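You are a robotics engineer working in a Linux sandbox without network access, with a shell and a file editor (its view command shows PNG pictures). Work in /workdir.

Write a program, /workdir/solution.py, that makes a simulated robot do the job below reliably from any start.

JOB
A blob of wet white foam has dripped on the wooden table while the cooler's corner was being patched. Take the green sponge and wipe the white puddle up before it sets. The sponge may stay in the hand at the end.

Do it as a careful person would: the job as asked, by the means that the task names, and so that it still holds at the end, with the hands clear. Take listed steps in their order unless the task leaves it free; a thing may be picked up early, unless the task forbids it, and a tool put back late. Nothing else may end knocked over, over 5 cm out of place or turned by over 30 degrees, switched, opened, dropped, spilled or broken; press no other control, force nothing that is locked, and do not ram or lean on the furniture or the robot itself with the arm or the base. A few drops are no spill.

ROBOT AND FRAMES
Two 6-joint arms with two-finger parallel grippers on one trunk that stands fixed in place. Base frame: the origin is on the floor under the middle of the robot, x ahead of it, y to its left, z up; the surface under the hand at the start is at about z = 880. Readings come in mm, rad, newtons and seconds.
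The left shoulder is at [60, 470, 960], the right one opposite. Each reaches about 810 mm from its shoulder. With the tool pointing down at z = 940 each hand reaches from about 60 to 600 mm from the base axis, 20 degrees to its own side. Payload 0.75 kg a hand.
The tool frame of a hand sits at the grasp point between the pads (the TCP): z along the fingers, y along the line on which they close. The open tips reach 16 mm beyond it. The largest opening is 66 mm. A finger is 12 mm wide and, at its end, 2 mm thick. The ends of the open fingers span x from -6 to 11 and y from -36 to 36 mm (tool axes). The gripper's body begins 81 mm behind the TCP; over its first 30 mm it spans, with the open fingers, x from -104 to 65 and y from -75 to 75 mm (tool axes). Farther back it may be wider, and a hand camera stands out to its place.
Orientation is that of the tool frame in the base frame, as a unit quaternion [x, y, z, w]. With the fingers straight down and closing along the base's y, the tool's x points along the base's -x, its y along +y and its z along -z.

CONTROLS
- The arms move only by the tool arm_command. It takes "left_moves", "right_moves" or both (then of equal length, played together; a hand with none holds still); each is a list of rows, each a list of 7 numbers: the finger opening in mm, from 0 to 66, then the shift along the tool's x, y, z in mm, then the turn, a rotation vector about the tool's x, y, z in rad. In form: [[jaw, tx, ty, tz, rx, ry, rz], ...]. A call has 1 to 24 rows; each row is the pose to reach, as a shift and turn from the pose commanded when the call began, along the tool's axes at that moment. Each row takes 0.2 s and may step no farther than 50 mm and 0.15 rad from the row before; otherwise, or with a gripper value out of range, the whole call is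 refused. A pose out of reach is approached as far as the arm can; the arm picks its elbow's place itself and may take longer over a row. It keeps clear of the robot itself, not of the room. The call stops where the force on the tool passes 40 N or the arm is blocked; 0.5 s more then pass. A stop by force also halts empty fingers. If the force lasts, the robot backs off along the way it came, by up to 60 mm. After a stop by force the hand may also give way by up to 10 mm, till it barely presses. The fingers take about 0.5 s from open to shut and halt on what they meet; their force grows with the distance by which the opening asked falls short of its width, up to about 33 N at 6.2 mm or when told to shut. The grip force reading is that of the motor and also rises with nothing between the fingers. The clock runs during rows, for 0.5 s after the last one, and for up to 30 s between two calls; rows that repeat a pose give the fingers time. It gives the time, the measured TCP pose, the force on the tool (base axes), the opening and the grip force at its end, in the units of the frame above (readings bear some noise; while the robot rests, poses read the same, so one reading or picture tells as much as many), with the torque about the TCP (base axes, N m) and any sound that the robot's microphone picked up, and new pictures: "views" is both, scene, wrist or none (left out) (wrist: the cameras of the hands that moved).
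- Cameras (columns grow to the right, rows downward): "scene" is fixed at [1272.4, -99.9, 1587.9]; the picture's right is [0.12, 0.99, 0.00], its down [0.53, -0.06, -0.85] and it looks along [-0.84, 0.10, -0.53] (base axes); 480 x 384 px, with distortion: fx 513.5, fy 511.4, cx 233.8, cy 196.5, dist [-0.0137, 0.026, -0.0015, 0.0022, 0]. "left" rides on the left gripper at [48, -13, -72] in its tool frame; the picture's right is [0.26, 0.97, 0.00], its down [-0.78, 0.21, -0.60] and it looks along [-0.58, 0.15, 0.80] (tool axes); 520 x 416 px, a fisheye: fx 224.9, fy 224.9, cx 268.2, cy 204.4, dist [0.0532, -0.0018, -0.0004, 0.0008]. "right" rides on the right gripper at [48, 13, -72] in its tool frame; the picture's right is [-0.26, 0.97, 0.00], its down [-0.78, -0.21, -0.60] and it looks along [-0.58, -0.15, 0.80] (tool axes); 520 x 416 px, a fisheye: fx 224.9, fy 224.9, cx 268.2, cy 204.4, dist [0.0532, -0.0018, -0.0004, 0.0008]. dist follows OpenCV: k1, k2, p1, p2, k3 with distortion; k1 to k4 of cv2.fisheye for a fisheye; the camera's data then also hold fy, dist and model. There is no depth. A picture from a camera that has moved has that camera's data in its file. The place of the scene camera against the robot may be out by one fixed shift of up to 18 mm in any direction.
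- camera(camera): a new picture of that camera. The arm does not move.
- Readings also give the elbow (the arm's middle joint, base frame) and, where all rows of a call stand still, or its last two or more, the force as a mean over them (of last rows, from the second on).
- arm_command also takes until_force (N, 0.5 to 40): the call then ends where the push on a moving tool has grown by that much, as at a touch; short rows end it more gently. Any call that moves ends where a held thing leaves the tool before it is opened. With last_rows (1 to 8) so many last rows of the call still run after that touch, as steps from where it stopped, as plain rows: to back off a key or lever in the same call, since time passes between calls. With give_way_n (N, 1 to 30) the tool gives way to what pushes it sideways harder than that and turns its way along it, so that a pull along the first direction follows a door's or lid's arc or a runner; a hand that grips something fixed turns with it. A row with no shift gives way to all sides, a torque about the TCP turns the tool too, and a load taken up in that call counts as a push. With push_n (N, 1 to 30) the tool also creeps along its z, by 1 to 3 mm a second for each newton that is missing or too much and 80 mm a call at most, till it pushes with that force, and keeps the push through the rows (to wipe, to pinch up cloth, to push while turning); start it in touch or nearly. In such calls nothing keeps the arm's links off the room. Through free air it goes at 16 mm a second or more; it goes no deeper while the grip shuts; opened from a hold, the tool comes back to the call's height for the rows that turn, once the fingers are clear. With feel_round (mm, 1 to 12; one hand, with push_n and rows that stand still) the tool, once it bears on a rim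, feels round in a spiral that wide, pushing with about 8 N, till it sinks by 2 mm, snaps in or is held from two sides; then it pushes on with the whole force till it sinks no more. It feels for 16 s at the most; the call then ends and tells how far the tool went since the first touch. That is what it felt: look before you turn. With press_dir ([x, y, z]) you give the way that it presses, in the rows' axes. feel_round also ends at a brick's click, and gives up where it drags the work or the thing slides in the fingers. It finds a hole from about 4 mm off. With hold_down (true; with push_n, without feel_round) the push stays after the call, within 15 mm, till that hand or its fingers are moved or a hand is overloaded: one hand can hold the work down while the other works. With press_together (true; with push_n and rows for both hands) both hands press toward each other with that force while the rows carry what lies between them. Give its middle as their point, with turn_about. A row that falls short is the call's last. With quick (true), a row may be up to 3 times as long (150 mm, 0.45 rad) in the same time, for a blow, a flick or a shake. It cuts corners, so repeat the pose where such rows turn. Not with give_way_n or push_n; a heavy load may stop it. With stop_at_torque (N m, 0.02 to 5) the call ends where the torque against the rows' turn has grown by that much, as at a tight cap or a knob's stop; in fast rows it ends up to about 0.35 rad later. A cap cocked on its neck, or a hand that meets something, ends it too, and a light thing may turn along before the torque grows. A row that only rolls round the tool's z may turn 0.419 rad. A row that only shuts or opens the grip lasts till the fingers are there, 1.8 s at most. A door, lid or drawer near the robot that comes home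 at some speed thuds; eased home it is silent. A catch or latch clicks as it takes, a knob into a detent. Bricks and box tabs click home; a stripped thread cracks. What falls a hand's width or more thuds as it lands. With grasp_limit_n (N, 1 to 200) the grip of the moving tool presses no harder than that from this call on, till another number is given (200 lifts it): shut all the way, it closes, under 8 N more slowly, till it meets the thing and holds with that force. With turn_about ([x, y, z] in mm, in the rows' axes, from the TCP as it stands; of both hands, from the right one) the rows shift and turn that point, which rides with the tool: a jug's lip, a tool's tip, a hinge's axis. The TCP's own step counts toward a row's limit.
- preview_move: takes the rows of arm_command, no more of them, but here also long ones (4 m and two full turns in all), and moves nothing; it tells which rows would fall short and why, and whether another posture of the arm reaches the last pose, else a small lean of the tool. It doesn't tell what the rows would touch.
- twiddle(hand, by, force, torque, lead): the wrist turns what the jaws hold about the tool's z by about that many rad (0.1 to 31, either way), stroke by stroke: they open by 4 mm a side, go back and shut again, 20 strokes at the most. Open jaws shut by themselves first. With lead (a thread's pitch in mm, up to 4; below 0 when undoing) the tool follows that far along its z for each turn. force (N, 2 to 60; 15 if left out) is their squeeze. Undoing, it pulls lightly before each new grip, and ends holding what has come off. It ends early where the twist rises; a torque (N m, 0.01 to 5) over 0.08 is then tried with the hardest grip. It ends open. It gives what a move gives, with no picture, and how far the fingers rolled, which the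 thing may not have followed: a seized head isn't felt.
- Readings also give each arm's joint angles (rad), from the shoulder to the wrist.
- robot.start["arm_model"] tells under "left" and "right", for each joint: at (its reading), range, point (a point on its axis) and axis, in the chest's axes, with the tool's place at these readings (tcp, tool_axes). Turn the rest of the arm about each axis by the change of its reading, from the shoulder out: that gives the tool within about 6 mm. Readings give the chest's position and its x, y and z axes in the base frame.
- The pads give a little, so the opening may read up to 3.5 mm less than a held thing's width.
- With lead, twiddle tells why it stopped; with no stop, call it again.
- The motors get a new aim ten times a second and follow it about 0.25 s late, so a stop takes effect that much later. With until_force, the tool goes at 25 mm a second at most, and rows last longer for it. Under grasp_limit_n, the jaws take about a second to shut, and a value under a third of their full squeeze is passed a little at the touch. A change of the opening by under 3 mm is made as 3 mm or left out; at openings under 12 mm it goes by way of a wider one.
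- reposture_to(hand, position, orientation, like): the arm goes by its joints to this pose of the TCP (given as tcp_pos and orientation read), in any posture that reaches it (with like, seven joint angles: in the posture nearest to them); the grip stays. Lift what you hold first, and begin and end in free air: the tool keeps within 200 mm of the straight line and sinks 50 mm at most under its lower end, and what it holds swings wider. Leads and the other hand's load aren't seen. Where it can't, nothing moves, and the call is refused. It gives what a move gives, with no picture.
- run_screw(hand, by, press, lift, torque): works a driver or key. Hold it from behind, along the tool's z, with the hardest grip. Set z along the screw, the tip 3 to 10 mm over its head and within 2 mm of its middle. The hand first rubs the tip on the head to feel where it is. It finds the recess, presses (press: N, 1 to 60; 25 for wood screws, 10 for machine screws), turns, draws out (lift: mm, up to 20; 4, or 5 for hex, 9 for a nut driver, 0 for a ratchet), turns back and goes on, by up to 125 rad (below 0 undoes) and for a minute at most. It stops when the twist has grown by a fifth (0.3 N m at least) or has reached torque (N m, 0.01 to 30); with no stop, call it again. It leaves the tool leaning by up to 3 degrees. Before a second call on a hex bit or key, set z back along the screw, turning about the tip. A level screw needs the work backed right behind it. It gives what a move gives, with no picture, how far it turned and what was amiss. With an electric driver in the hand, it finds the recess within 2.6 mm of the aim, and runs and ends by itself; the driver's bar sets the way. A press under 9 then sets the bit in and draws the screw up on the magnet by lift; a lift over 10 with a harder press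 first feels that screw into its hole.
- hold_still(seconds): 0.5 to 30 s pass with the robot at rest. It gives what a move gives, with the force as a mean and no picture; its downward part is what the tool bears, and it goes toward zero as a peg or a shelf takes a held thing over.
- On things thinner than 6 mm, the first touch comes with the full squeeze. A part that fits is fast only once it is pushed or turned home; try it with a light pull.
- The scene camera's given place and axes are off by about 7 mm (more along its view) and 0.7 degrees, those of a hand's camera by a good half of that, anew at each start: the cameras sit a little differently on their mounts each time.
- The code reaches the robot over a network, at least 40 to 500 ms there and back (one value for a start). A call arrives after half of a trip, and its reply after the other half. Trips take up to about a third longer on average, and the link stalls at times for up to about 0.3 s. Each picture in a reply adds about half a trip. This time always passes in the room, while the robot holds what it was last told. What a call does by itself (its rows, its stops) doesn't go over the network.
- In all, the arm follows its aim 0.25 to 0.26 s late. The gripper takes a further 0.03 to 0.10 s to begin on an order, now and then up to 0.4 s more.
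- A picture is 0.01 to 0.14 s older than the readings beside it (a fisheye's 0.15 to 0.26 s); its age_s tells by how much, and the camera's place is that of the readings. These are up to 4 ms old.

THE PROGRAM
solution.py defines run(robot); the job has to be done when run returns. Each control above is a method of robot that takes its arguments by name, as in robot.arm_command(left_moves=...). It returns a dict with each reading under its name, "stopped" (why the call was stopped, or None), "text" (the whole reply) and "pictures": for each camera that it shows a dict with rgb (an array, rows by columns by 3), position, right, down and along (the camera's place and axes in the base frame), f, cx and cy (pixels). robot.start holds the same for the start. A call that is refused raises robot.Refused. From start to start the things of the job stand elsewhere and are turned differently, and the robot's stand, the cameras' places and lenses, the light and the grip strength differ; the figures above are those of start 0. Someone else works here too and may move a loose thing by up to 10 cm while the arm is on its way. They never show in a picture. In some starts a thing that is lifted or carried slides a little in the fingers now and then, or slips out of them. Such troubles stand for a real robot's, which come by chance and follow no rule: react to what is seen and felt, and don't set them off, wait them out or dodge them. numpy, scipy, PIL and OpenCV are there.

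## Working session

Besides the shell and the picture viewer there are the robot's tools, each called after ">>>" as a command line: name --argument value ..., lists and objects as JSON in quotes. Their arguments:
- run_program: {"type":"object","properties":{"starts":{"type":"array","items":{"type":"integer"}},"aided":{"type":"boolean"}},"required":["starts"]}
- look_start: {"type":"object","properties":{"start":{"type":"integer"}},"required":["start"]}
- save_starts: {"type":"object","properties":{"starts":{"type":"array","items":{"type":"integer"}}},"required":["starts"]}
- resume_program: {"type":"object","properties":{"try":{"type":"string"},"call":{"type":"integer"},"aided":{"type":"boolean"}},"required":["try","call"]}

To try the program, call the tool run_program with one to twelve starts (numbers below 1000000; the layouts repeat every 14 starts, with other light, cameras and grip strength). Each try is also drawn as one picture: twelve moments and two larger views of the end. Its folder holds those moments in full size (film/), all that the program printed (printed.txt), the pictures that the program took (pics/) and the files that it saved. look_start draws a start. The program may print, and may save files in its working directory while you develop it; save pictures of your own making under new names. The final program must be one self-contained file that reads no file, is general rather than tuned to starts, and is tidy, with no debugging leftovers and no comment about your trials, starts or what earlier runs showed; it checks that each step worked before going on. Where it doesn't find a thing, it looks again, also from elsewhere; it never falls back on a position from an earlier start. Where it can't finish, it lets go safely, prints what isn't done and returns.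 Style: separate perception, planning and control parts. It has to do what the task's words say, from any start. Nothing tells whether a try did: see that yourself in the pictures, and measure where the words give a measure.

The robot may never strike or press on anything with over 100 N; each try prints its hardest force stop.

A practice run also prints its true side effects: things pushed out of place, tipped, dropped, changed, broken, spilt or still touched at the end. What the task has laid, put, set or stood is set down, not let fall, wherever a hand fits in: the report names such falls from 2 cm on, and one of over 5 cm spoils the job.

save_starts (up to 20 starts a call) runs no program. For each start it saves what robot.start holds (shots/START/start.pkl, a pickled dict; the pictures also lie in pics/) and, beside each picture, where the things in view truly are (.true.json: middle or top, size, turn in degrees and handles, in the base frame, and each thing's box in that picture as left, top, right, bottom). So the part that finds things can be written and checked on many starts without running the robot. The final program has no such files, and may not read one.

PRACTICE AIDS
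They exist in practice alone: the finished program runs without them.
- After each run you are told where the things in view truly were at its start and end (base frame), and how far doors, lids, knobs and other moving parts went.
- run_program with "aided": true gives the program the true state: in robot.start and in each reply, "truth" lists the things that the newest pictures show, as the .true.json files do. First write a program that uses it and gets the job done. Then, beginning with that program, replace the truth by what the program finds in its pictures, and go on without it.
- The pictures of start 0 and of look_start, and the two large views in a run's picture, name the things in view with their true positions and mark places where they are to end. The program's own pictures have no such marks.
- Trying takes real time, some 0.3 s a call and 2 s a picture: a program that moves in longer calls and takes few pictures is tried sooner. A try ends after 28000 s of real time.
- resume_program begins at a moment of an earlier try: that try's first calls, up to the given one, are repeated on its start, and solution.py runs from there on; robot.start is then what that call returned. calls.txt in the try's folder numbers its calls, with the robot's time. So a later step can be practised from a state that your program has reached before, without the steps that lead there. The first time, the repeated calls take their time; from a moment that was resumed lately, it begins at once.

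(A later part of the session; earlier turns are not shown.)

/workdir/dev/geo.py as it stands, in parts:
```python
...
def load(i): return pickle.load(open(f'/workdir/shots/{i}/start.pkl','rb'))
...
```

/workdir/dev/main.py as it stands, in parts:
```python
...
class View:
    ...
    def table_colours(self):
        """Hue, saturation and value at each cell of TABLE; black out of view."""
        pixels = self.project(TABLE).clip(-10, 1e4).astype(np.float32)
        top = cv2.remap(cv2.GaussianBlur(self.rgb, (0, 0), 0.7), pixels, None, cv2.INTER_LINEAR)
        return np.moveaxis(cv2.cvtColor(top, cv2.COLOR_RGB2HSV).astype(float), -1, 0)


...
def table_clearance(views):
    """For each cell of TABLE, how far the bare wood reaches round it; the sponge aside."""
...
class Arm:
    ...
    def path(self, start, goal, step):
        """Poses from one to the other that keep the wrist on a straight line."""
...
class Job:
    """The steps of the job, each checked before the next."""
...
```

>>> run_program --starts '[70007,140008,210009,280010,350011,420012,490013,560000,630001,700002,770003,840004]'

```text
start 70007: the program ran to its end; ended at 114 s after 54 calls; force stops 1, the hardest at 40 N; side effects: none; picture: runs/031_start70007/film.png
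truly, at the start (base frame, mm): sponge middle [300.0, -11.0, 896.0]; cooler latch middle [655.0, 412.0, 944.0], turned to -0.0 degrees (shut 0.0, open 90.0); hanging loop middle [684.0, 237.0, 883.0]; sanding block middle [600.0, -150.0, 895.0], turned -80.0 degrees; bench brush middle [708.0, 85.0, 903.0], turned -86.0 degrees
truly, at the end (base frame, mm): sponge middle [410.0, 40.0, 938.0]; sanding block middle [600.0, -150.0, 895.0], turned -80.0 degrees; bench brush middle [708.0, 85.0, 903.0], turned -86.0 degrees; hanging loop middle [684.0, 237.0, 883.0]; cotton rag middle [611.0, -400.0, 881.0], its own corners [[540.0, -300.0, 881.0], [527.0, -487.0, 882.0], [677.0, -492.0, 888.0], [687.0, -310.0, 883.0]], 95% lying open; plastic spreader middle [814.0, -88.0, 884.0], turned 28.0 degrees
truly, parts that move: cooler latch turns from 0 (shut) to 90 (open) degrees: -0 at the start, -0 to -0 on the way, -0 at the end; cooler lid turns from 0 (shut) to 100 (open) degrees: -0 at the start, -0 to -0 on the way, -0 at the end
The puddle is wiped up; the sponge is still in the hand.

start 140008: the program ran to its end; ended at 89 s after 44 calls; force stops 0; side effects: none; picture: runs/031_start140008/film.png
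truly, at the start (base frame, mm): sponge middle [369.0, -49.0, 896.0]; sanding block middle [650.0, -250.0, 895.0], turned -80.0 degrees; cooler latch middle [705.0, 312.0, 944.0], turned to -0.0 degrees (shut 0.0, open 90.0)
truly, at the end (base frame, mm): sponge middle [451.0, 91.0, 966.0]; crumb of old foam middle [675.0, -10.0, 883.0], turned 30.0 degrees; cooler latch middle [705.0, 312.0, 944.0], turned to -0.0 degrees (shut 0.0, open 90.0); bench brush middle [758.0, -15.0, 903.0], turned -86.0 degrees; sanding block middle [650.0, -250.0, 895.0], turned -80.0 degrees
truly, parts that move: cooler latch turns from 0 (shut) to 90 (open) degrees: -0 at the start, -0 to -0 on the way, -0 at the end; drain end carrying handle turns from 0 (shut) to 168 (open) degrees: -0 at the start, -0 to -0 on the way, -0 at the end
The puddle is wiped up; the sponge is still in the hand.

start 210009: the program ran to its end; ended at 86 s after 37 calls; force stops 0; side effects: none; picture: runs/031_start210009/film.png
truly, at the start (base frame, mm): sponge middle [365.0, -42.0, 896.0]; sanding block middle [650.0, -200.0, 895.0], turned -80.0 degrees
truly, at the end (base frame, mm): sponge middle [455.0, -44.0, 963.0]; crumb of old foam middle [675.0, 40.0, 883.0], turned 30.0 degrees; sanding block middle [650.0, -200.0, 895.0], turned -80.0 degrees; bench brush middle [758.0, 35.0, 903.0], turned -86.0 degrees; hanging loop middle [734.0, 187.0, 883.0]; cotton rag middle [661.0, -450.0, 881.0], its own corners [[590.0, -350.0, 881.0], [577.0, -537.0, 882.0], [727.0, -542.0, 888.0], [737.0, -360.0, 883.0]], 95% lying open; plastic spreader middle [864.0, -138.0, 884.0], turned 28.0 degrees
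truly, parts that move: cooler latch turns from 0 (shut) to 90 (open) degrees: -0 at the start, -0 to -0 on the way, -0 at the end; drain end carrying handle turns from 0 (shut) to 168 (open) degrees: -0 at the start, -0 to -0 on the way, -0 at the end; cooler lid turns from 0 (shut) to 100 (open) degrees: -0 at the start, -0 to -0 on the way, -0 at the end
The puddle is wiped up; the sponge is still in the hand.

start 280010: the program ran to its end; ended at 84 s after 33 calls; force stops 0; side effects: none; picture: runs/031_start280010/film.png
truly, at the start (base frame, mm): sponge middle [486.0, -186.0, 896.0]; sanding block middle [600.0, -250.0, 895.0], turned -80.0 degrees; cotton rag middle [611.0, -500.0, 881.0], its own corners [[540.0, -400.0, 881.0], [527.0, -587.0, 882.0], [677.0, -592.0, 888.0], [687.0, -410.0, 883.0]], 95% lying open; bench brush middle [708.0, -15.0, 903.0], turned -86.0 degrees; hanging loop middle [684.0, 137.0, 883.0]
truly, at the end (base frame, mm): sponge middle [405.0, 90.0, 947.0]; crumb of old foam middle [625.0, -10.0, 883.0], turned 30.0 degrees; hanging loop middle [684.0, 137.0, 883.0]; cooler latch middle [654.0, 312.0, 944.0], turned to -0.0 degrees (shut 0.0, open 90.0); bench brush middle [708.0, -15.0, 903.0], turned -86.0 degrees; sanding block middle [600.0, -250.0, 895.0], turned -80.0 degrees
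truly, parts that move: cooler latch turns from 0 (shut) to 90 (open) degrees: -0 at the start, -0 to -0 on the way, -0 at the end; drain end carrying handle turns from 0 (shut) to 168 (open) degrees: -0 at the start, -0 to -0 on the way, -0 at the end
The puddle is wiped up; the sponge is still in the hand.

start 350011: the program ran to its end; ended at 134 s after 66 calls; force stops 0; side effects: none; picture: runs/031_start350011/film.png
truly, at the start (base frame, mm): sponge middle [534.0, -96.0, 896.0]; sanding block middle [650.0, -200.0, 895.0], turned -80.0 degrees
truly, at the end (base frame, mm): sponge middle [463.0, -47.0, 959.0]; crumb of old foam middle [675.0, 40.0, 883.0], turned 30.0 degrees; sanding block middle [650.0, -200.0, 895.0], turned -80.0 degrees; bench brush middle [758.0, 35.0, 903.0], turned -86.0 degrees; hanging loop middle [734.0, 187.0, 883.0]; cotton rag middle [661.0, -450.0, 881.0], its own corners [[590.0, -350.0, 881.0], [577.0, -537.0, 882.0], [727.0, -542.0, 888.0], [737.0, -360.0, 883.0]], 95% lying open
truly, parts that move: cooler latch turns from 0 (shut) to 90 (open) degrees: -0 at the start, -0 to -0 on the way, -0 at the end; drain end carrying handle turns from 0 (shut) to 168 (open) degrees: -0 at the start, -0 to -0 on the way, -0 at the end; cooler lid turns from 0 (shut) to 100 (open) degrees: -0 at the start, -0 to -0 on the way, -0 at the end
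The puddle is wiped up; the sponge is still in the hand.

start 420012: the program ran to its end; ended at 91 s after 36 calls; force stops 0; side effects: none; picture: runs/031_start420012/film.png
truly, at the start (base frame, mm): sponge middle [387.0, -265.0, 896.0]; sanding block middle [650.0, -250.0, 895.0], turned -80.0 degrees; cotton rag middle [661.0, -500.0, 881.0], its own corners [[590.0, -400.0, 881.0], [577.0, -587.0, 882.0], [727.0, -592.0, 888.0], [737.0, -410.0, 883.0]], 95% lying open; clear zip bag middle [828.0, -345.0, 882.0]
truly, at the end (base frame, mm): sponge middle [458.0, 95.0, 953.0]; crumb of old foam middle [675.0, -10.0, 883.0], turned 30.0 degrees; hanging loop middle [734.0, 137.0, 883.0]; cooler latch middle [704.0, 312.0, 944.0], turned to -0.0 degrees (shut 0.0, open 90.0); bench brush middle [758.0, -15.0, 903.0], turned -86.0 degrees; sanding block middle [650.0, -250.0, 895.0], turned -80.0 degrees
truly, parts that move: cooler latch turns from 0 (shut) to 90 (open) degrees: -0 at the start, -0 to -0 on the way, -0 at the end; drain end carrying handle turns from 0 (shut) to 168 (open) degrees: -0 at the start, -0 to -0 on the way, -0 at the end
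The puddle is wiped up; the sponge is still in the hand.

start 490013: the program ran to its end; ended at 114 s after 58 calls; force stops 0; side effects: none; picture: runs/031_start490013/film.png
truly, at the start (base frame, mm): sponge middle [355.0, -84.0, 896.0]; sanding block middle [650.0, -250.0, 895.0], turned -80.0 degrees; crumb of old foam middle [675.0, -10.0, 883.0], turned 30.0 degrees; cotton rag middle [661.0, -500.0, 881.0], its own corners [[590.0, -400.0, 881.0], [577.0, -587.0, 882.0], [727.0, -592.0, 888.0], [737.0, -410.0, 883.0]], 95% lying open
truly, at the end (base frame, mm): sponge middle [455.0, -93.0, 956.0]; crumb of old foam middle [675.0, -10.0, 883.0], turned 30.0 degrees; sanding block middle [650.0, -250.0, 895.0], turned -80.0 degrees; bench brush middle [758.0, -15.0, 903.0], turned -86.0 degrees; hanging loop middle [734.0, 137.0, 883.0]; cotton rag middle [661.0, -500.0, 881.0], its own corners [[590.0, -400.0, 881.0], [577.0, -587.0, 882.0], [727.0, -592.0, 888.0], [737.0, -410.0, 883.0]], 95% lying open; plastic spreader middle [864.0, -188.0, 884.0], turned 28.0 degrees
truly, parts that move: cooler latch turns from 0 (shut) to 90 (open) degrees: -0 at the start, -0 to -0 on the way, -0 at the end; drain end carrying handle turns from 0 (shut) to 168 (open) degrees: -0 at the start, -0 to -0 on the way, -0 at the end; cooler lid turns from 0 (shut) to 100 (open) degrees: -0 at the start, -0 to -0 on the way, -0 at the end
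The puddle is wiped up; the sponge is still in the hand.

start 560000: the program ran to its end; ended at 134 s after 67 calls; force stops 0; side effects: none; picture: runs/031_start560000/film.png
truly, at the start (base frame, mm): sponge middle [389.0, -62.0, 896.0]
truly, at the end (base frame, mm): sponge middle [523.0, -6.0, 950.0]; sanding block middle [700.0, -150.0, 895.0], turned -80.0 degrees; bench brush middle [808.0, 85.0, 903.0], turned -86.0 degrees; hanging loop middle [784.0, 237.0, 883.0]; plastic spreader middle [914.0, -88.0, 884.0], turned 28.0 degrees; clear zip bag middle [878.0, -245.0, 882.0]
truly, parts that move: cooler latch turns from 0 (shut) to 90 (open) degrees: -0 at the start, -0 to -0 on the way, -0 at the end; drain end carrying handle turns from 0 (shut) to 168 (open) degrees: -0 at the start, -0 to -0 on the way, -0 at the end; cooler lid turns from 0 (shut) to 100 (open) degrees: -0 at the start, -0 to -0 on the way, -0 at the end
The puddle is wiped up; the sponge is still in the hand.

start 630001: the program ran to its end; ended at 134 s after 57 calls; force stops 0; side effects: none; picture: runs/031_start630001/film.png
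truly, at the start (base frame, mm): sponge middle [381.0, -150.0, 896.0]; sanding block middle [700.0, -200.0, 895.0], turned -80.0 degrees
truly, at the end (base frame, mm): sponge middle [516.0, -50.0, 957.0]; crumb of old foam middle [725.0, 40.0, 883.0], turned 30.0 degrees; sanding block middle [700.0, -200.0, 895.0], turned -80.0 degrees; bench brush middle [808.0, 35.0, 903.0], turned -86.0 degrees; hanging loop middle [784.0, 187.0, 883.0]; plastic spreader middle [914.0, -138.0, 884.0], turned 28.0 degrees
truly, parts that move: cooler latch turns from 0 (shut) to 90 (open) degrees: -0 at the start, -0 to -0 on the way, -0 at the end; drain end carrying handle turns from 0 (shut) to 168 (open) degrees: -0 at the start, -0 to -0 on the way, -0 at the end; cooler lid turns from 0 (shut) to 100 (open) degrees: -0 at the start, -0 to -0 on the way, -0 at the end
The puddle is wiped up; the sponge is still in the hand.

start 700002: the program ran to its end; ended at 53 s after 31 calls; force stops 0; side effects: sponge was laid on the spill, not wiped over it; picture: runs/031_start700002/film.png
truly, at the start (base frame, mm): sponge middle [441.0, -196.0, 896.0]; sanding block middle [650.0, -200.0, 895.0], turned -80.0 degrees; cotton rag middle [661.0, -450.0, 881.0], its own corners [[590.0, -350.0, 881.0], [577.0, -537.0, 882.0], [727.0, -542.0, 888.0], [737.0, -360.0, 883.0]], 95% lying open; crumb of old foam middle [675.0, 40.0, 883.0], turned 30.0 degrees
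truly, at the end (base frame, mm): sponge middle [430.0, -189.0, 896.0]; sanding block middle [650.0, -200.0, 895.0], turned -80.0 degrees; crumb of old foam middle [675.0, 40.0, 883.0], turned 30.0 degrees; cotton rag middle [661.0, -450.0, 881.0], its own corners [[590.0, -350.0, 881.0], [577.0, -537.0, 882.0], [727.0, -542.0, 888.0], [737.0, -360.0, 883.0]], 95% lying open; bench brush middle [758.0, 35.0, 903.0], turned -86.0 degrees; clear zip bag middle [828.0, -295.0, 882.0]; plastic spreader middle [864.0, -138.0, 884.0], turned 28.0 degrees
truly, parts that move: cooler latch turns from 0 (shut) to 90 (open) degrees: -0 at the start, -0 to -0 on the way, -0 at the end
Not done: the puddle is not known to be wiped up, because there is no bare spot at which to hand the sponge over.

start 770003: the program ran to its end; ended at 107 s after 56 calls; force stops 0; side effects: none; picture: runs/031_start770003/film.png
truly, at the start (base frame, mm): sponge middle [331.0, -98.0, 896.0]; sanding block middle [650.0, -250.0, 895.0], turned -80.0 degrees
truly, at the end (base frame, mm): sponge middle [456.0, -89.0, 947.0]; crumb of old foam middle [675.0, -10.0, 883.0], turned 30.0 degrees; sanding block middle [650.0, -250.0, 895.0], turned -80.0 degrees; bench brush middle [758.0, -15.0, 903.0], turned -86.0 degrees; hanging loop middle [734.0, 137.0, 883.0]; cotton rag middle [661.0, -500.0, 881.0], its own corners [[590.0, -400.0, 881.0], [577.0, -587.0, 882.0], [727.0, -592.0, 888.0], [737.0, -410.0, 883.0]], 95% lying open
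truly, parts that move: cooler latch turns from 0 (shut) to 90 (open) degrees: -0 at the start, -0 to -0 on the way, -0 at the end; drain end carrying handle turns from 0 (shut) to 168 (open) degrees: -0 at the start, -0 to -0 on the way, -0 at the end; cooler lid turns from 0 (shut) to 100 (open) degrees: -0 at the start, -0 to -0 on the way, -0 at the end
The puddle is wiped up; the sponge is still in the hand.

start 840004: the program ran to its end; ended at 109 s after 48 calls; force stops 0; side effects: none; picture: runs/031_start840004/film.png
truly, at the start (base frame, mm): sponge middle [401.0, 6.0, 896.0]; sanding block middle [650.0, -200.0, 895.0], turned -80.0 degrees
truly, at the end (base frame, mm): sponge middle [459.0, -52.0, 961.0]; crumb of old foam middle [675.0, 40.0, 883.0], turned 30.0 degrees; sanding block middle [650.0, -200.0, 895.0], turned -80.0 degrees; bench brush middle [758.0, 35.0, 903.0], turned -86.0 degrees; hanging loop middle [734.0, 187.0, 883.0]; cotton rag middle [661.0, -450.0, 881.0], its own corners [[590.0, -350.0, 881.0], [577.0, -537.0, 882.0], [727.0, -542.0, 888.0], [737.0, -360.0, 883.0]], 95% lying open
truly, parts that move: cooler latch turns from 0 (shut) to 90 (open) degrees: -0 at the start, -0 to -0 on the way, -0 at the end; drain end carrying handle turns from 0 (shut) to 168 (open) degrees: -0 at the start, -0 to -0 on the way, -0 at the end; cooler lid turns from 0 (shut) to 100 (open) degrees: -0 at the start, -0 to -0 on the way, -0 at the end
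The puddle is wiped up; the sponge is still in the hand.
```

>>> save_starts --starts '[700002,1000,1001,1002,1003,1004,1005,1006,1007,1008,1009,1010,1011,1012,1013,1014,1015,1016,1017,1018]'

```text
shots/700002: start.pkl, pics/000_scene.true.json, pics/000_right.true.json, pics/000_left.true.json
shots/1000: start.pkl, pics/000_scene.true.json, pics/000_right.true.json, pics/000_left.true.json
shots/1001: start.pkl, pics/000_scene.true.json, pics/000_right.true.json, pics/000_left.true.json
shots/1002: start.pkl, pics/000_scene.true.json, pics/000_right.true.json, pics/000_left.true.json
shots/1003: start.pkl, pics/000_scene.true.json, pics/000_right.true.json, pics/000_left.true.json
shots/1004: start.pkl, pics/000_scene.true.json, pics/000_right.true.json, pics/000_left.true.json
shots/1005: start.pkl, pics/000_scene.true.json, pics/000_right.true.json, pics/000_left.true.json
shots/1006: start.pkl, pics/000_scene.true.json, pics/000_right.true.json, pics/000_left.true.json
shots/1007: start.pkl, pics/000_scene.true.json, pics/000_right.true.json, pics/000_left.true.json
shots/1008: start.pkl, pics/000_scene.true.json, pics/000_right.true.json, pics/000_left.true.json
shots/1009: start.pkl, pics/000_scene.true.json, pics/000_right.true.json, pics/000_left.true.json
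shots/1010: start.pkl, pics/000_scene.true.json, pics/000_right.true.json, pics/000_left.true.json
shots/1011: start.pkl, pics/000_scene.true.json, pics/000_right.true.json, pics/000_left.true.json
shots/1012: start.pkl, pics/000_scene.true.json, pics/000_right.true.json, pics/000_left.true.json
shots/1013: start.pkl, pics/000_scene.true.json, pics/000_right.true.json, pics/000_left.true.json
shots/1014: start.pkl, pics/000_scene.true.json, pics/000_right.true.json, pics/000_left.true.json
shots/1015: start.pkl, pics/000_scene.true.json, pics/000_right.true.json, pics/000_left.true.json
shots/1016: start.pkl, pics/000_scene.true.json, pics/000_right.true.json, pics/000_left.true.json
shots/1017: start.pkl, pics/000_scene.true.json, pics/000_right.true.json, pics/000_left.true.json
shots/1018: start.pkl, pics/000_scene.true.json, pics/000_right.true.json, pics/000_left.true.json
```

```bash
cd /workdir; cat > dev/t9.py <<'EOF'
import sys,pickle,numpy as np,cv2
sys.path.insert(0,'/workdir/dev'); import main as M
rows=[]
for s in sys.argv[1:]:
    st=pickle.load(open(f'/workdir/shots/{s}/start.pkl','rb'))
    class R: start=st
    j=M.Job(R); c=M.table_clearance(j.overview)
    ims=[cv2.cvtColor(np.moveaxis(v.table_colours(),0,-1).astype(np.uint8),cv2.COLOR_HSV2BGR) for v in j.overview]
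    ims.append(cv2.cvtColor((c*2).clip(0,255).astype(np.uint8),cv2.COLOR_GRAY2BGR)); ims[-1][c>60,0]=0; ims[-1][c==0]=(90,0,0)
    rows.append(np.hstack([im[::-1,::-1][:,110:490] for im in ims]))
    print(s,c.max())
cv2.imwrite('/workdir/pics/m.png',np.vstack(rows))
EOF
python dev/t9.py 700002 2
```

```text
700002 178.01123560045303
2 175.2826289168439
```

View /workdir/pics/m.png

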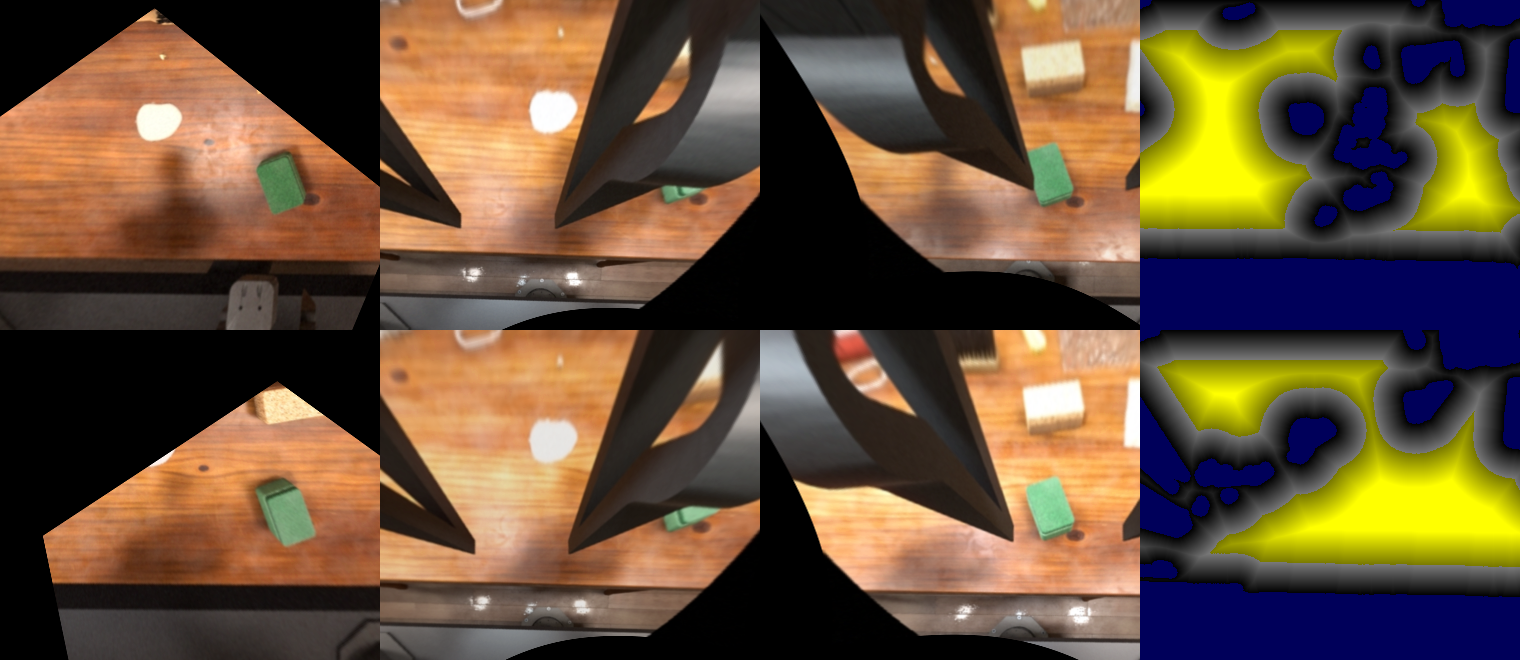

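```bash
cd /workdir; ls; wc -l dev/main.py; sed -n 1,380p dev/main.py
```

```text
dev
pics
runs
shots
solution.py
start0
1063 dev/main.py
"""Wipe the white foam puddle off the wooden table with the green sponge.

The puddle lies too far out for a hand that points straight down, so the sponge
is taken with a leaning hand. If the arm that can wipe cannot take the sponge as
it lies, the sponge is first set down where it can.

Lengths are in mm and angles in rad, in the base frame unless said otherwise.
"""
import itertools
import re
from dataclasses import dataclass, replace

import cv2
import numpy as np
from scipy import ndimage
from scipy.optimize import least_squares
from scipy.spatial.transform import Rotation

UP = np.array([0.0, 0.0, 1.0])
TABLE_Z = 880.0

SPONGE_SIZE = np.array([95.6, 64.6, 29.6])  # the box that bounds its outline
SPONGE_Z = TABLE_Z + 17.0                   # the height of that box's middle
FINGERTIPS = np.array([3.0, 0.0, 16.0])     # the point between them, tool frame
JAW_OPEN, JAW_GRIP = 66.0, 35.0


class Setback(Exception):
    """A step did not work, but may be tried again."""


class Failure(Exception):
    """The job cannot be finished."""


# ------------------------------------------------------------------ geometry

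@dataclass
class Pose:
    pos: np.ndarray
    rot: Rotation

    def shifted(self, shift):
        return Pose(self.pos + shift, self.rot)

    def at_height(self, z):
        return self.shifted((z - self.pos[2]) * UP)


def wrap(angle):
    return (angle + np.pi) % (2 * np.pi) - np.pi


def unit(vectors):
    return vectors / (np.linalg.norm(vectors, axis=-1, keepdims=True) + 1e-12)


def flat_distance(a, b):
    return np.linalg.norm((a - b)[..., :2], axis=-1)


def direction(heading):
    return np.stack([np.cos(heading), np.sin(heading), np.zeros_like(heading)], -1)


def yawed(heading):
    return Rotation.from_rotvec(heading * UP)


def tool_rotation(heading, lean):
    """Fingers leaning from straight down toward the heading, closing across it."""
    return Rotation.from_euler("ZY", [heading, np.pi - lean])


def fingertip(side):
    """The tip of the open left (1) or right (-1) finger, tool frame."""
    return FINGERTIPS + [0, side * JAW_OPEN / 2, 0]


def tilt_rotation(tilt):
    return Rotation.from_rotvec([tilt[0], tilt[1], 0.0])


# ---------------------------------------------------------------- perception

CELL = 2.0
TABLE = np.stack(np.meshgrid(np.arange(140, 800, CELL), np.arange(-600, 600, CELL),
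                             [TABLE_Z], indexing="ij"), -1)[:, :, 0]


@dataclass
class View:
    """A picture together with the camera that took it."""
    rgb: np.ndarray
    eye: np.ndarray
    axes: np.ndarray
    focal: np.ndarray
    centre: np.ndarray
    dist: np.ndarray
    fisheye: bool
    clear: np.ndarray   # 1 where the picture shows the room, 0 on the fingers and the lens's rim

    @classmethod
    def of(cls, picture):
        axes = np.column_stack([picture[key] for key in ("right", "down", "along")])
        rgb = np.asarray(picture["rgb"], np.uint8)
        return cls(rgb, np.array(picture["position"], float), Rotation.from_matrix(axes).as_matrix(),
                   np.array([picture["f"], picture["fy"]]), np.array([picture["cx"], picture["cy"]]),
                   np.array(picture["dist"], float), picture["model"] == "fisheye",
                   np.ones(rgb.shape[:2]))

    def placed(self, pose):
        """The view, given in the frame of a pose, in the frame around it."""
        return replace(self, eye=pose.pos + pose.rot.apply(self.eye),
                       axes=pose.rot.as_matrix() @ self.axes)

    def _distort(self, flat):
        k = self.dist
        r2 = (flat ** 2).sum(-1, keepdims=True)
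        if self.fisheye:
            return flat * (1 + r2 * (k[0] + r2 * (k[1] + r2 * (k[2] + r2 * k[3]))))
        tangential = k[[3, 2]]
        radial = 1 + r2 * (k[0] + r2 * (k[1] + r2 * k[4]))
        return flat * (radial + 2 * (flat @ tangential)[..., None]) + r2 * tangential

    def project(self, points):
        local = (points - self.eye) @ self.axes
        side, depth = local[..., :2], local[..., 2:]
        if self.fisheye:
            flat = unit(side) * np.arctan2(np.linalg.norm(side, axis=-1, keepdims=True), depth)
        else:
            flat = side / np.maximum(depth, 1.0)
        return self._distort(flat) * self.focal + self.centre

    def rays(self, pixels):
        seen = (pixels - self.centre) / self.focal
        flat = seen
        for _ in range(15):
            flat = flat + seen - self._distort(flat)
        radius = np.linalg.norm(flat, axis=-1, keepdims=True)
        angle = radius if self.fisheye else np.arctan(radius)
        return np.concatenate([unit(flat) * np.sin(angle), np.cos(angle)], -1) @ self.axes.T

    def table_colours(self):
        """Hue, saturation and value at each cell of TABLE; black out of view."""
        pixels = self.project(TABLE).clip(-10, 1e4).astype(np.float32)
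        top = cv2.remap(cv2.GaussianBlur(self.rgb, (0, 0), 0.7), pixels, None, cv2.INTER_LINEAR)
        return np.moveaxis(cv2.cvtColor(top, cv2.COLOR_RGB2HSV).astype(float), -1, 0)


def on_plane(eye, ray, z):
    return eye + ray * (z - eye[2]) / min(ray[2], -1e-3)


def sample(image, pixels):
    return ndimage.map_coordinates(image, [pixels[..., 1], pixels[..., 0]], order=1)


def grown(mask, by):
    """A mask over TABLE, widened by so many mm."""
    return cv2.distanceTransform((~mask).astype(np.uint8), cv2.DIST_L2, 5) * CELL <= by


def is_wood(hue, saturation, value):
    return (hue >= 3) & (hue <= 24) & (saturation > 85) & (value > 60)


def is_green(rgb):
    red, green, blue = np.moveaxis(cv2.GaussianBlur(rgb.astype(np.float32), (0, 0), 0.8), -1, 0)
    least = np.minimum(0.06 * (green + 12), 10)
    return ndimage.binary_opening(green - np.maximum(red, blue) > least, np.ones((3, 3)))


LENS_RIM = 1.19     # the radius of a fisheye's picture, in focal lengths

# The outline of an open finger's end as the hand's camera sees it, tool frame.
FINGER = np.array([[13.7, 43.5, -9], [8.4, 33.5, 16], [8.4, 33, 16], [-1.8, 33, 16], [-6.4, 33, -9]])


def finger_edges():
    """Points on the outline of both fingers' ends, and the way it runs there."""
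    points, ways = [], []
    for sign in (-1, 1):
        corners = FINGER * [1, sign, 1]
        for index, shares in ((0, np.linspace(0.06, 0.94, 10)), (2, np.linspace(0.15, 0.85, 6)),
                              (3, np.linspace(0.06, 0.94, 10))):
            edge = corners[index + 1] - corners[index]
            points += [corners[index] + share * edge for share in shares]
            ways += [-sign * unit(edge)] * len(shares)
    return np.array(points), np.array(ways)


def clear_pixels(view):
    """The pixels within the lens's rim and off the open fingers; view in the tool frame."""
    back = np.linspace(0, 3.6, 12)[:, None]
    outline = np.r_[FINGER[1] + back[::-1] * (FINGER[0] - FINGER[1]),
                    FINGER[3] + back * (FINGER[4] - FINGER[3])]
    polygons = [view.project(outline * [1, sign, 1]).round().astype(np.int32) for sign in (-1, 1)]
    lens = cv2.circle(np.zeros(view.rgb.shape[:2]), view.centre.round().astype(int).tolist(),
                      int(LENS_RIM * view.focal[0]), 1.0, cv2.FILLED)
    return cv2.erode(cv2.fillPoly(lens, polygons, 0.0), np.ones((7, 7)))


def locate_eye(view):
    """Where a hand's camera truly sits, told by the open fingers; tool frame."""
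    light = cv2.GaussianBlur(view.rgb[..., :2].max(-1).astype(np.float32), (0, 0), 0.7)
    points, ways = finger_edges()
    along = unit(view.project(points + ways) - view.project(points))
    outward = along[:, ::-1] * [1, -1]

    span = np.arange(-14.0, 14.1)
    shifts = np.stack(np.meshgrid(span, span, span[::2]), -1).reshape(-1, 3)
    pixels, log = view.project(points - shifts[:, None]), np.log(light + 25)
    contrast = sample(log, pixels + 2.5 * outward) - sample(log, pixels - 2.5 * outward)
    shift = shifts[contrast.clip(-0.3, 0.8).mean(1).argmax()]

    steps = np.arange(-4, 4.01, 0.25)
    for _ in range(2):
        pixels = view.project(points - shift)
        profiles = sample(light, pixels[:, None] + outward[:, None] * steps[:, None])
        dark, bright = profiles[:, :4].mean(1), profiles[:, -4:].mean(1)
        finger = ((bright[:, None] - profiles) / (bright - dark + 1e-6)[:, None]).clip(0, 1)
        edges = pixels + outward * (0.25 * finger.sum(1) - 4.125)[:, None]
        clear = bright > 1.5 * dark + 10
        shift = least_squares(
            lambda s: np.r_[((view.project(points - s) - edges) * outward).sum(1)[clear], 0.05 * s],
            shift, loss="soft_l1", f_scale=0.4).x
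    return view.eye + shift if clear.mean() >= 0.9 else None


@dataclass
class Sponge:
    centre: np.ndarray
    yaw: float          # of its long axis
    tilt: np.ndarray    # how far the camera that saw it leans from its readings
    misfit: float = 0.0  # pixels between the outline seen and that of the box


def sponge_hull():
    """Points that span the sponge, a box with rounded corners, about its middle."""
    radius, bevel = 8.1, 0.7
    half = SPONGE_SIZE / 2
    points = []
    for quarter, signs in enumerate(((1, 1), (-1, 1), (-1, -1), (1, -1))):
        corner = np.append((half[:2] - radius) * signs, 0.0)
        arc = direction((quarter + np.linspace(0, 1, 5)) * np.pi / 2)
        for z in (-1, 1):
            points += [corner + radius * arc + z * (half[2] - bevel) * UP,
                       corner + (radius - bevel) * arc + z * half[2] * UP]
    return np.concatenate(points)


SPONGE_HULL = sponge_hull()


def outline_rays(view, blob):
    """Rays through the edge of a green blob, where it borders on the reddish wood."""
    contours = cv2.findContours(blob.astype(np.uint8), cv2.RETR_EXTERNAL, cv2.CHAIN_APPROX_NONE)[0]
    edge = ndimage.gaussian_filter1d(max(contours, key=len)[:, 0].astype(float), 1.5, 0, mode="wrap")
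    outward = unit(ndimage.gaussian_filter1d(edge, 3, 0, order=1, mode="wrap"))[:, ::-1] * [-1, 1]
    outward *= np.sign(((edge - edge.mean(0)) * outward).sum())

    pixels = edge[:, None] + outward[:, None] * np.arange(-4, 4.01, 0.25)[:, None]
    red, green = (sample(view.rgb[..., c].astype(float), pixels) for c in (0, 1))
    profiles = ndimage.gaussian_filter1d(green - red, 1.5, 0, mode="wrap")
    inner, outer = profiles[:, 2:7].mean(1)[:, None], profiles[:, -5:].mean(1)[:, None]
    inside = ((profiles - outer) / (inner - outer + 1e-6)).clip(0, 1)[:, 6:-3]
    edge = edge + outward * (0.25 * inside.sum(1) - 2.625)[:, None]

    free = (outer[:, 0] < np.minimum(-4, inner[:, 0] - 12)) & (sample(view.clear, pixels).min(1) > 0.99)
    return view.rays(edge[free][::2])


def outline_gaps(eye, rays, hull):
    """How far each ray passes outside the outline of a convex body, in rad."""
    axis = unit(rays.mean(0))
    across = unit(np.cross(axis, [0.3, 0.5, 0.8]))
    frame = np.column_stack([across, np.cross(axis, across), axis])
    seen, body = ((v @ frame)[:, :2] / (v @ axis)[:, None] for v in (rays, hull - eye))
    corners = body[cv2.convexHull(1000 * body.astype(np.float32), returnPoints=False)[:, 0]]
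    normals = unit(np.roll(corners, -1, 0) - corners)[:, ::-1] * [1, -1]
    return (seen @ normals.T - (corners * normals).sum(1)).max(1)


def fit_sponge(view, pivot, rays, guess):
    """Fit the box to an outline. A hand's camera may lean about the pivot, its TCP."""
    slack = np.array([0.03, 0.03, 10.0] if view.fisheye else [1e-4, 1e-4, 0.1])

    def residuals(x):
        lean = tilt_rotation(x[:2]).as_matrix()
        hull = SPONGE_HULL @ yawed(x[5]).as_matrix().T + x[2:5]
        gaps = outline_gaps(pivot + lean @ (view.eye - pivot), rays @ lean.T, hull)
        return np.r_[view.focal[0] * gaps, np.r_[x[:2] - guess.tilt, x[4] - SPONGE_Z] / slack]

    fit = least_squares(residuals, np.r_[guess.tilt, guess.centre, guess.yaw], max_nfev=40,
                        x_scale=[0.01, 0.01, 1, 1, 1, 0.01], loss="soft_l1", f_scale=0.5)
    return Sponge(fit.x[2:5], fit.x[5], fit.x[:2], np.abs(fit.fun[:-3]).clip(0, 4).mean())


def find_sponge(view, pivot, guess=None):
    """The sponge lying flat on the table, or None."""
    labels, _ = ndimage.label(is_green(view.rgb))
    areas = np.bincount(labels.ravel())[1:]
    for index in np.argsort(-areas)[:4]:
        blob = labels == index + 1
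        ray = view.rays(np.array(ndimage.center_of_mass(blob))[::-1])
        centre = on_plane(view.eye, ray, SPONGE_Z)
        face = areas[index] * (np.linalg.norm(centre - view.eye) / view.focal[0]) ** 2
        if not (1200 < face < 14000 and 120 < centre[0] < 800 and abs(centre[1]) < 650):
            continue
        rays = outline_rays(view, blob)
        if len(rays) < 15:
            continue
        guesses = [guess] if guess else [Sponge(centre, yaw, np.zeros(2))
                                         for yaw in np.arange(4) * np.pi / 4]
        sponge = min((fit_sponge(view, pivot, rays, g) for g in guesses), key=lambda s: s.misfit)
        if (sponge.misfit < 1.2 and np.linalg.norm(sponge.tilt) < 0.16
                and abs(sponge.centre[2] - SPONGE_Z) < 28):
            return sponge
    return None


@dataclass
class Puddle:
    centre: np.ndarray
    radius: float
    contrast: float     # how clearly its rim stands out from the wood


def find_puddle(view):
    """The clearest rounded white blob with a sharp rim and wood all round, or None."""
    hue, saturation, value = view.table_colours()
    wood = is_wood(hue, saturation, value)
    paleness = np.where(value > 100, 255 - saturation, 0)
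    rim_contrast = ndimage.grey_dilation(paleness, 7) - ndimage.grey_erosion(paleness, 7)
    found = []
    for limit in (25, 40, 55, 70):
        labels, _ = ndimage.label(ndimage.binary_opening(paleness > 255 - limit, iterations=2))
        areas = np.bincount(labels.ravel()) * CELL ** 2
        for label in np.flatnonzero((areas > 2000) & (areas < 9500)):
            blob = labels == label
            cells = TABLE[blob]
            narrow, wide = 2 * np.sqrt(np.linalg.eigvalsh(np.cov(cells[:, :2].T)))
            box = np.add(cv2.minAreaRect(cells[:, :2].astype(np.float32))[1], CELL)
            ellipse = np.pi * narrow * wide
            if wide > 1.6 * narrow or not 0.92 * ellipse < areas[label] < 0.86 * box.prod():
                continue
            around = grown(blob, 22) & ~grown(blob, 10)
            rim = grown(blob, CELL) & ~blob
            contrast = np.percentile(rim_contrast[rim], 25)
            if (wood[around].mean() > 0.65 and (value[around] > 60).mean() > 0.9 and contrast > 50
                    and value[blob].mean() > 0.95 * np.median(value[around])):
                found.append(Puddle(cells.mean(0), wide, contrast))
    return max(found, key=lambda puddle: puddle.contrast, default=None)


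def intersect_sightings(sightings):
    """A spot on the table and the hand's tilt, from (TCP, eye, spot as seen) at two ranges."""
    def residuals(x):
        lean = tilt_rotation(x[2:])
        errors = [lean.apply(unit(spot - eye)) - unit([*x[:2], TABLE_Z] - tcp - lean.apply(eye - tcp))
                  for tcp, eye, spot in sightings]
        return np.r_[np.ravel(errors) / 0.008, x[2:] / 0.06]

    x = least_squares(residuals, np.r_[sightings[-1][2][:2], 0, 0], x_scale=[1, 1, 0.01, 0.01]).x
    return np.r_[x[:2], TABLE_Z], x[2:]


def table_clearance(views):
    """For each cell of TABLE, how far the bare wood reaches round it; the sponge aside."""
    bare = np.zeros(TABLE.shape[:2], bool)
    for view in views:
        hue, saturation, value = view.table_colours()
        green = (hue > 40) & (hue < 85) & (saturation > 50) & (value > 25)
        bare |= green | (is_wood(hue, saturation, value) & (saturation > 115) & (value > 90))
    bare = ~grown(~grown(bare, 12), 12)
    return ndimage.distance_transform_edt(np.pad(bare, 1))[1:-1, 1:-1] * CELL


def find_leftovers(views, puddle):
```

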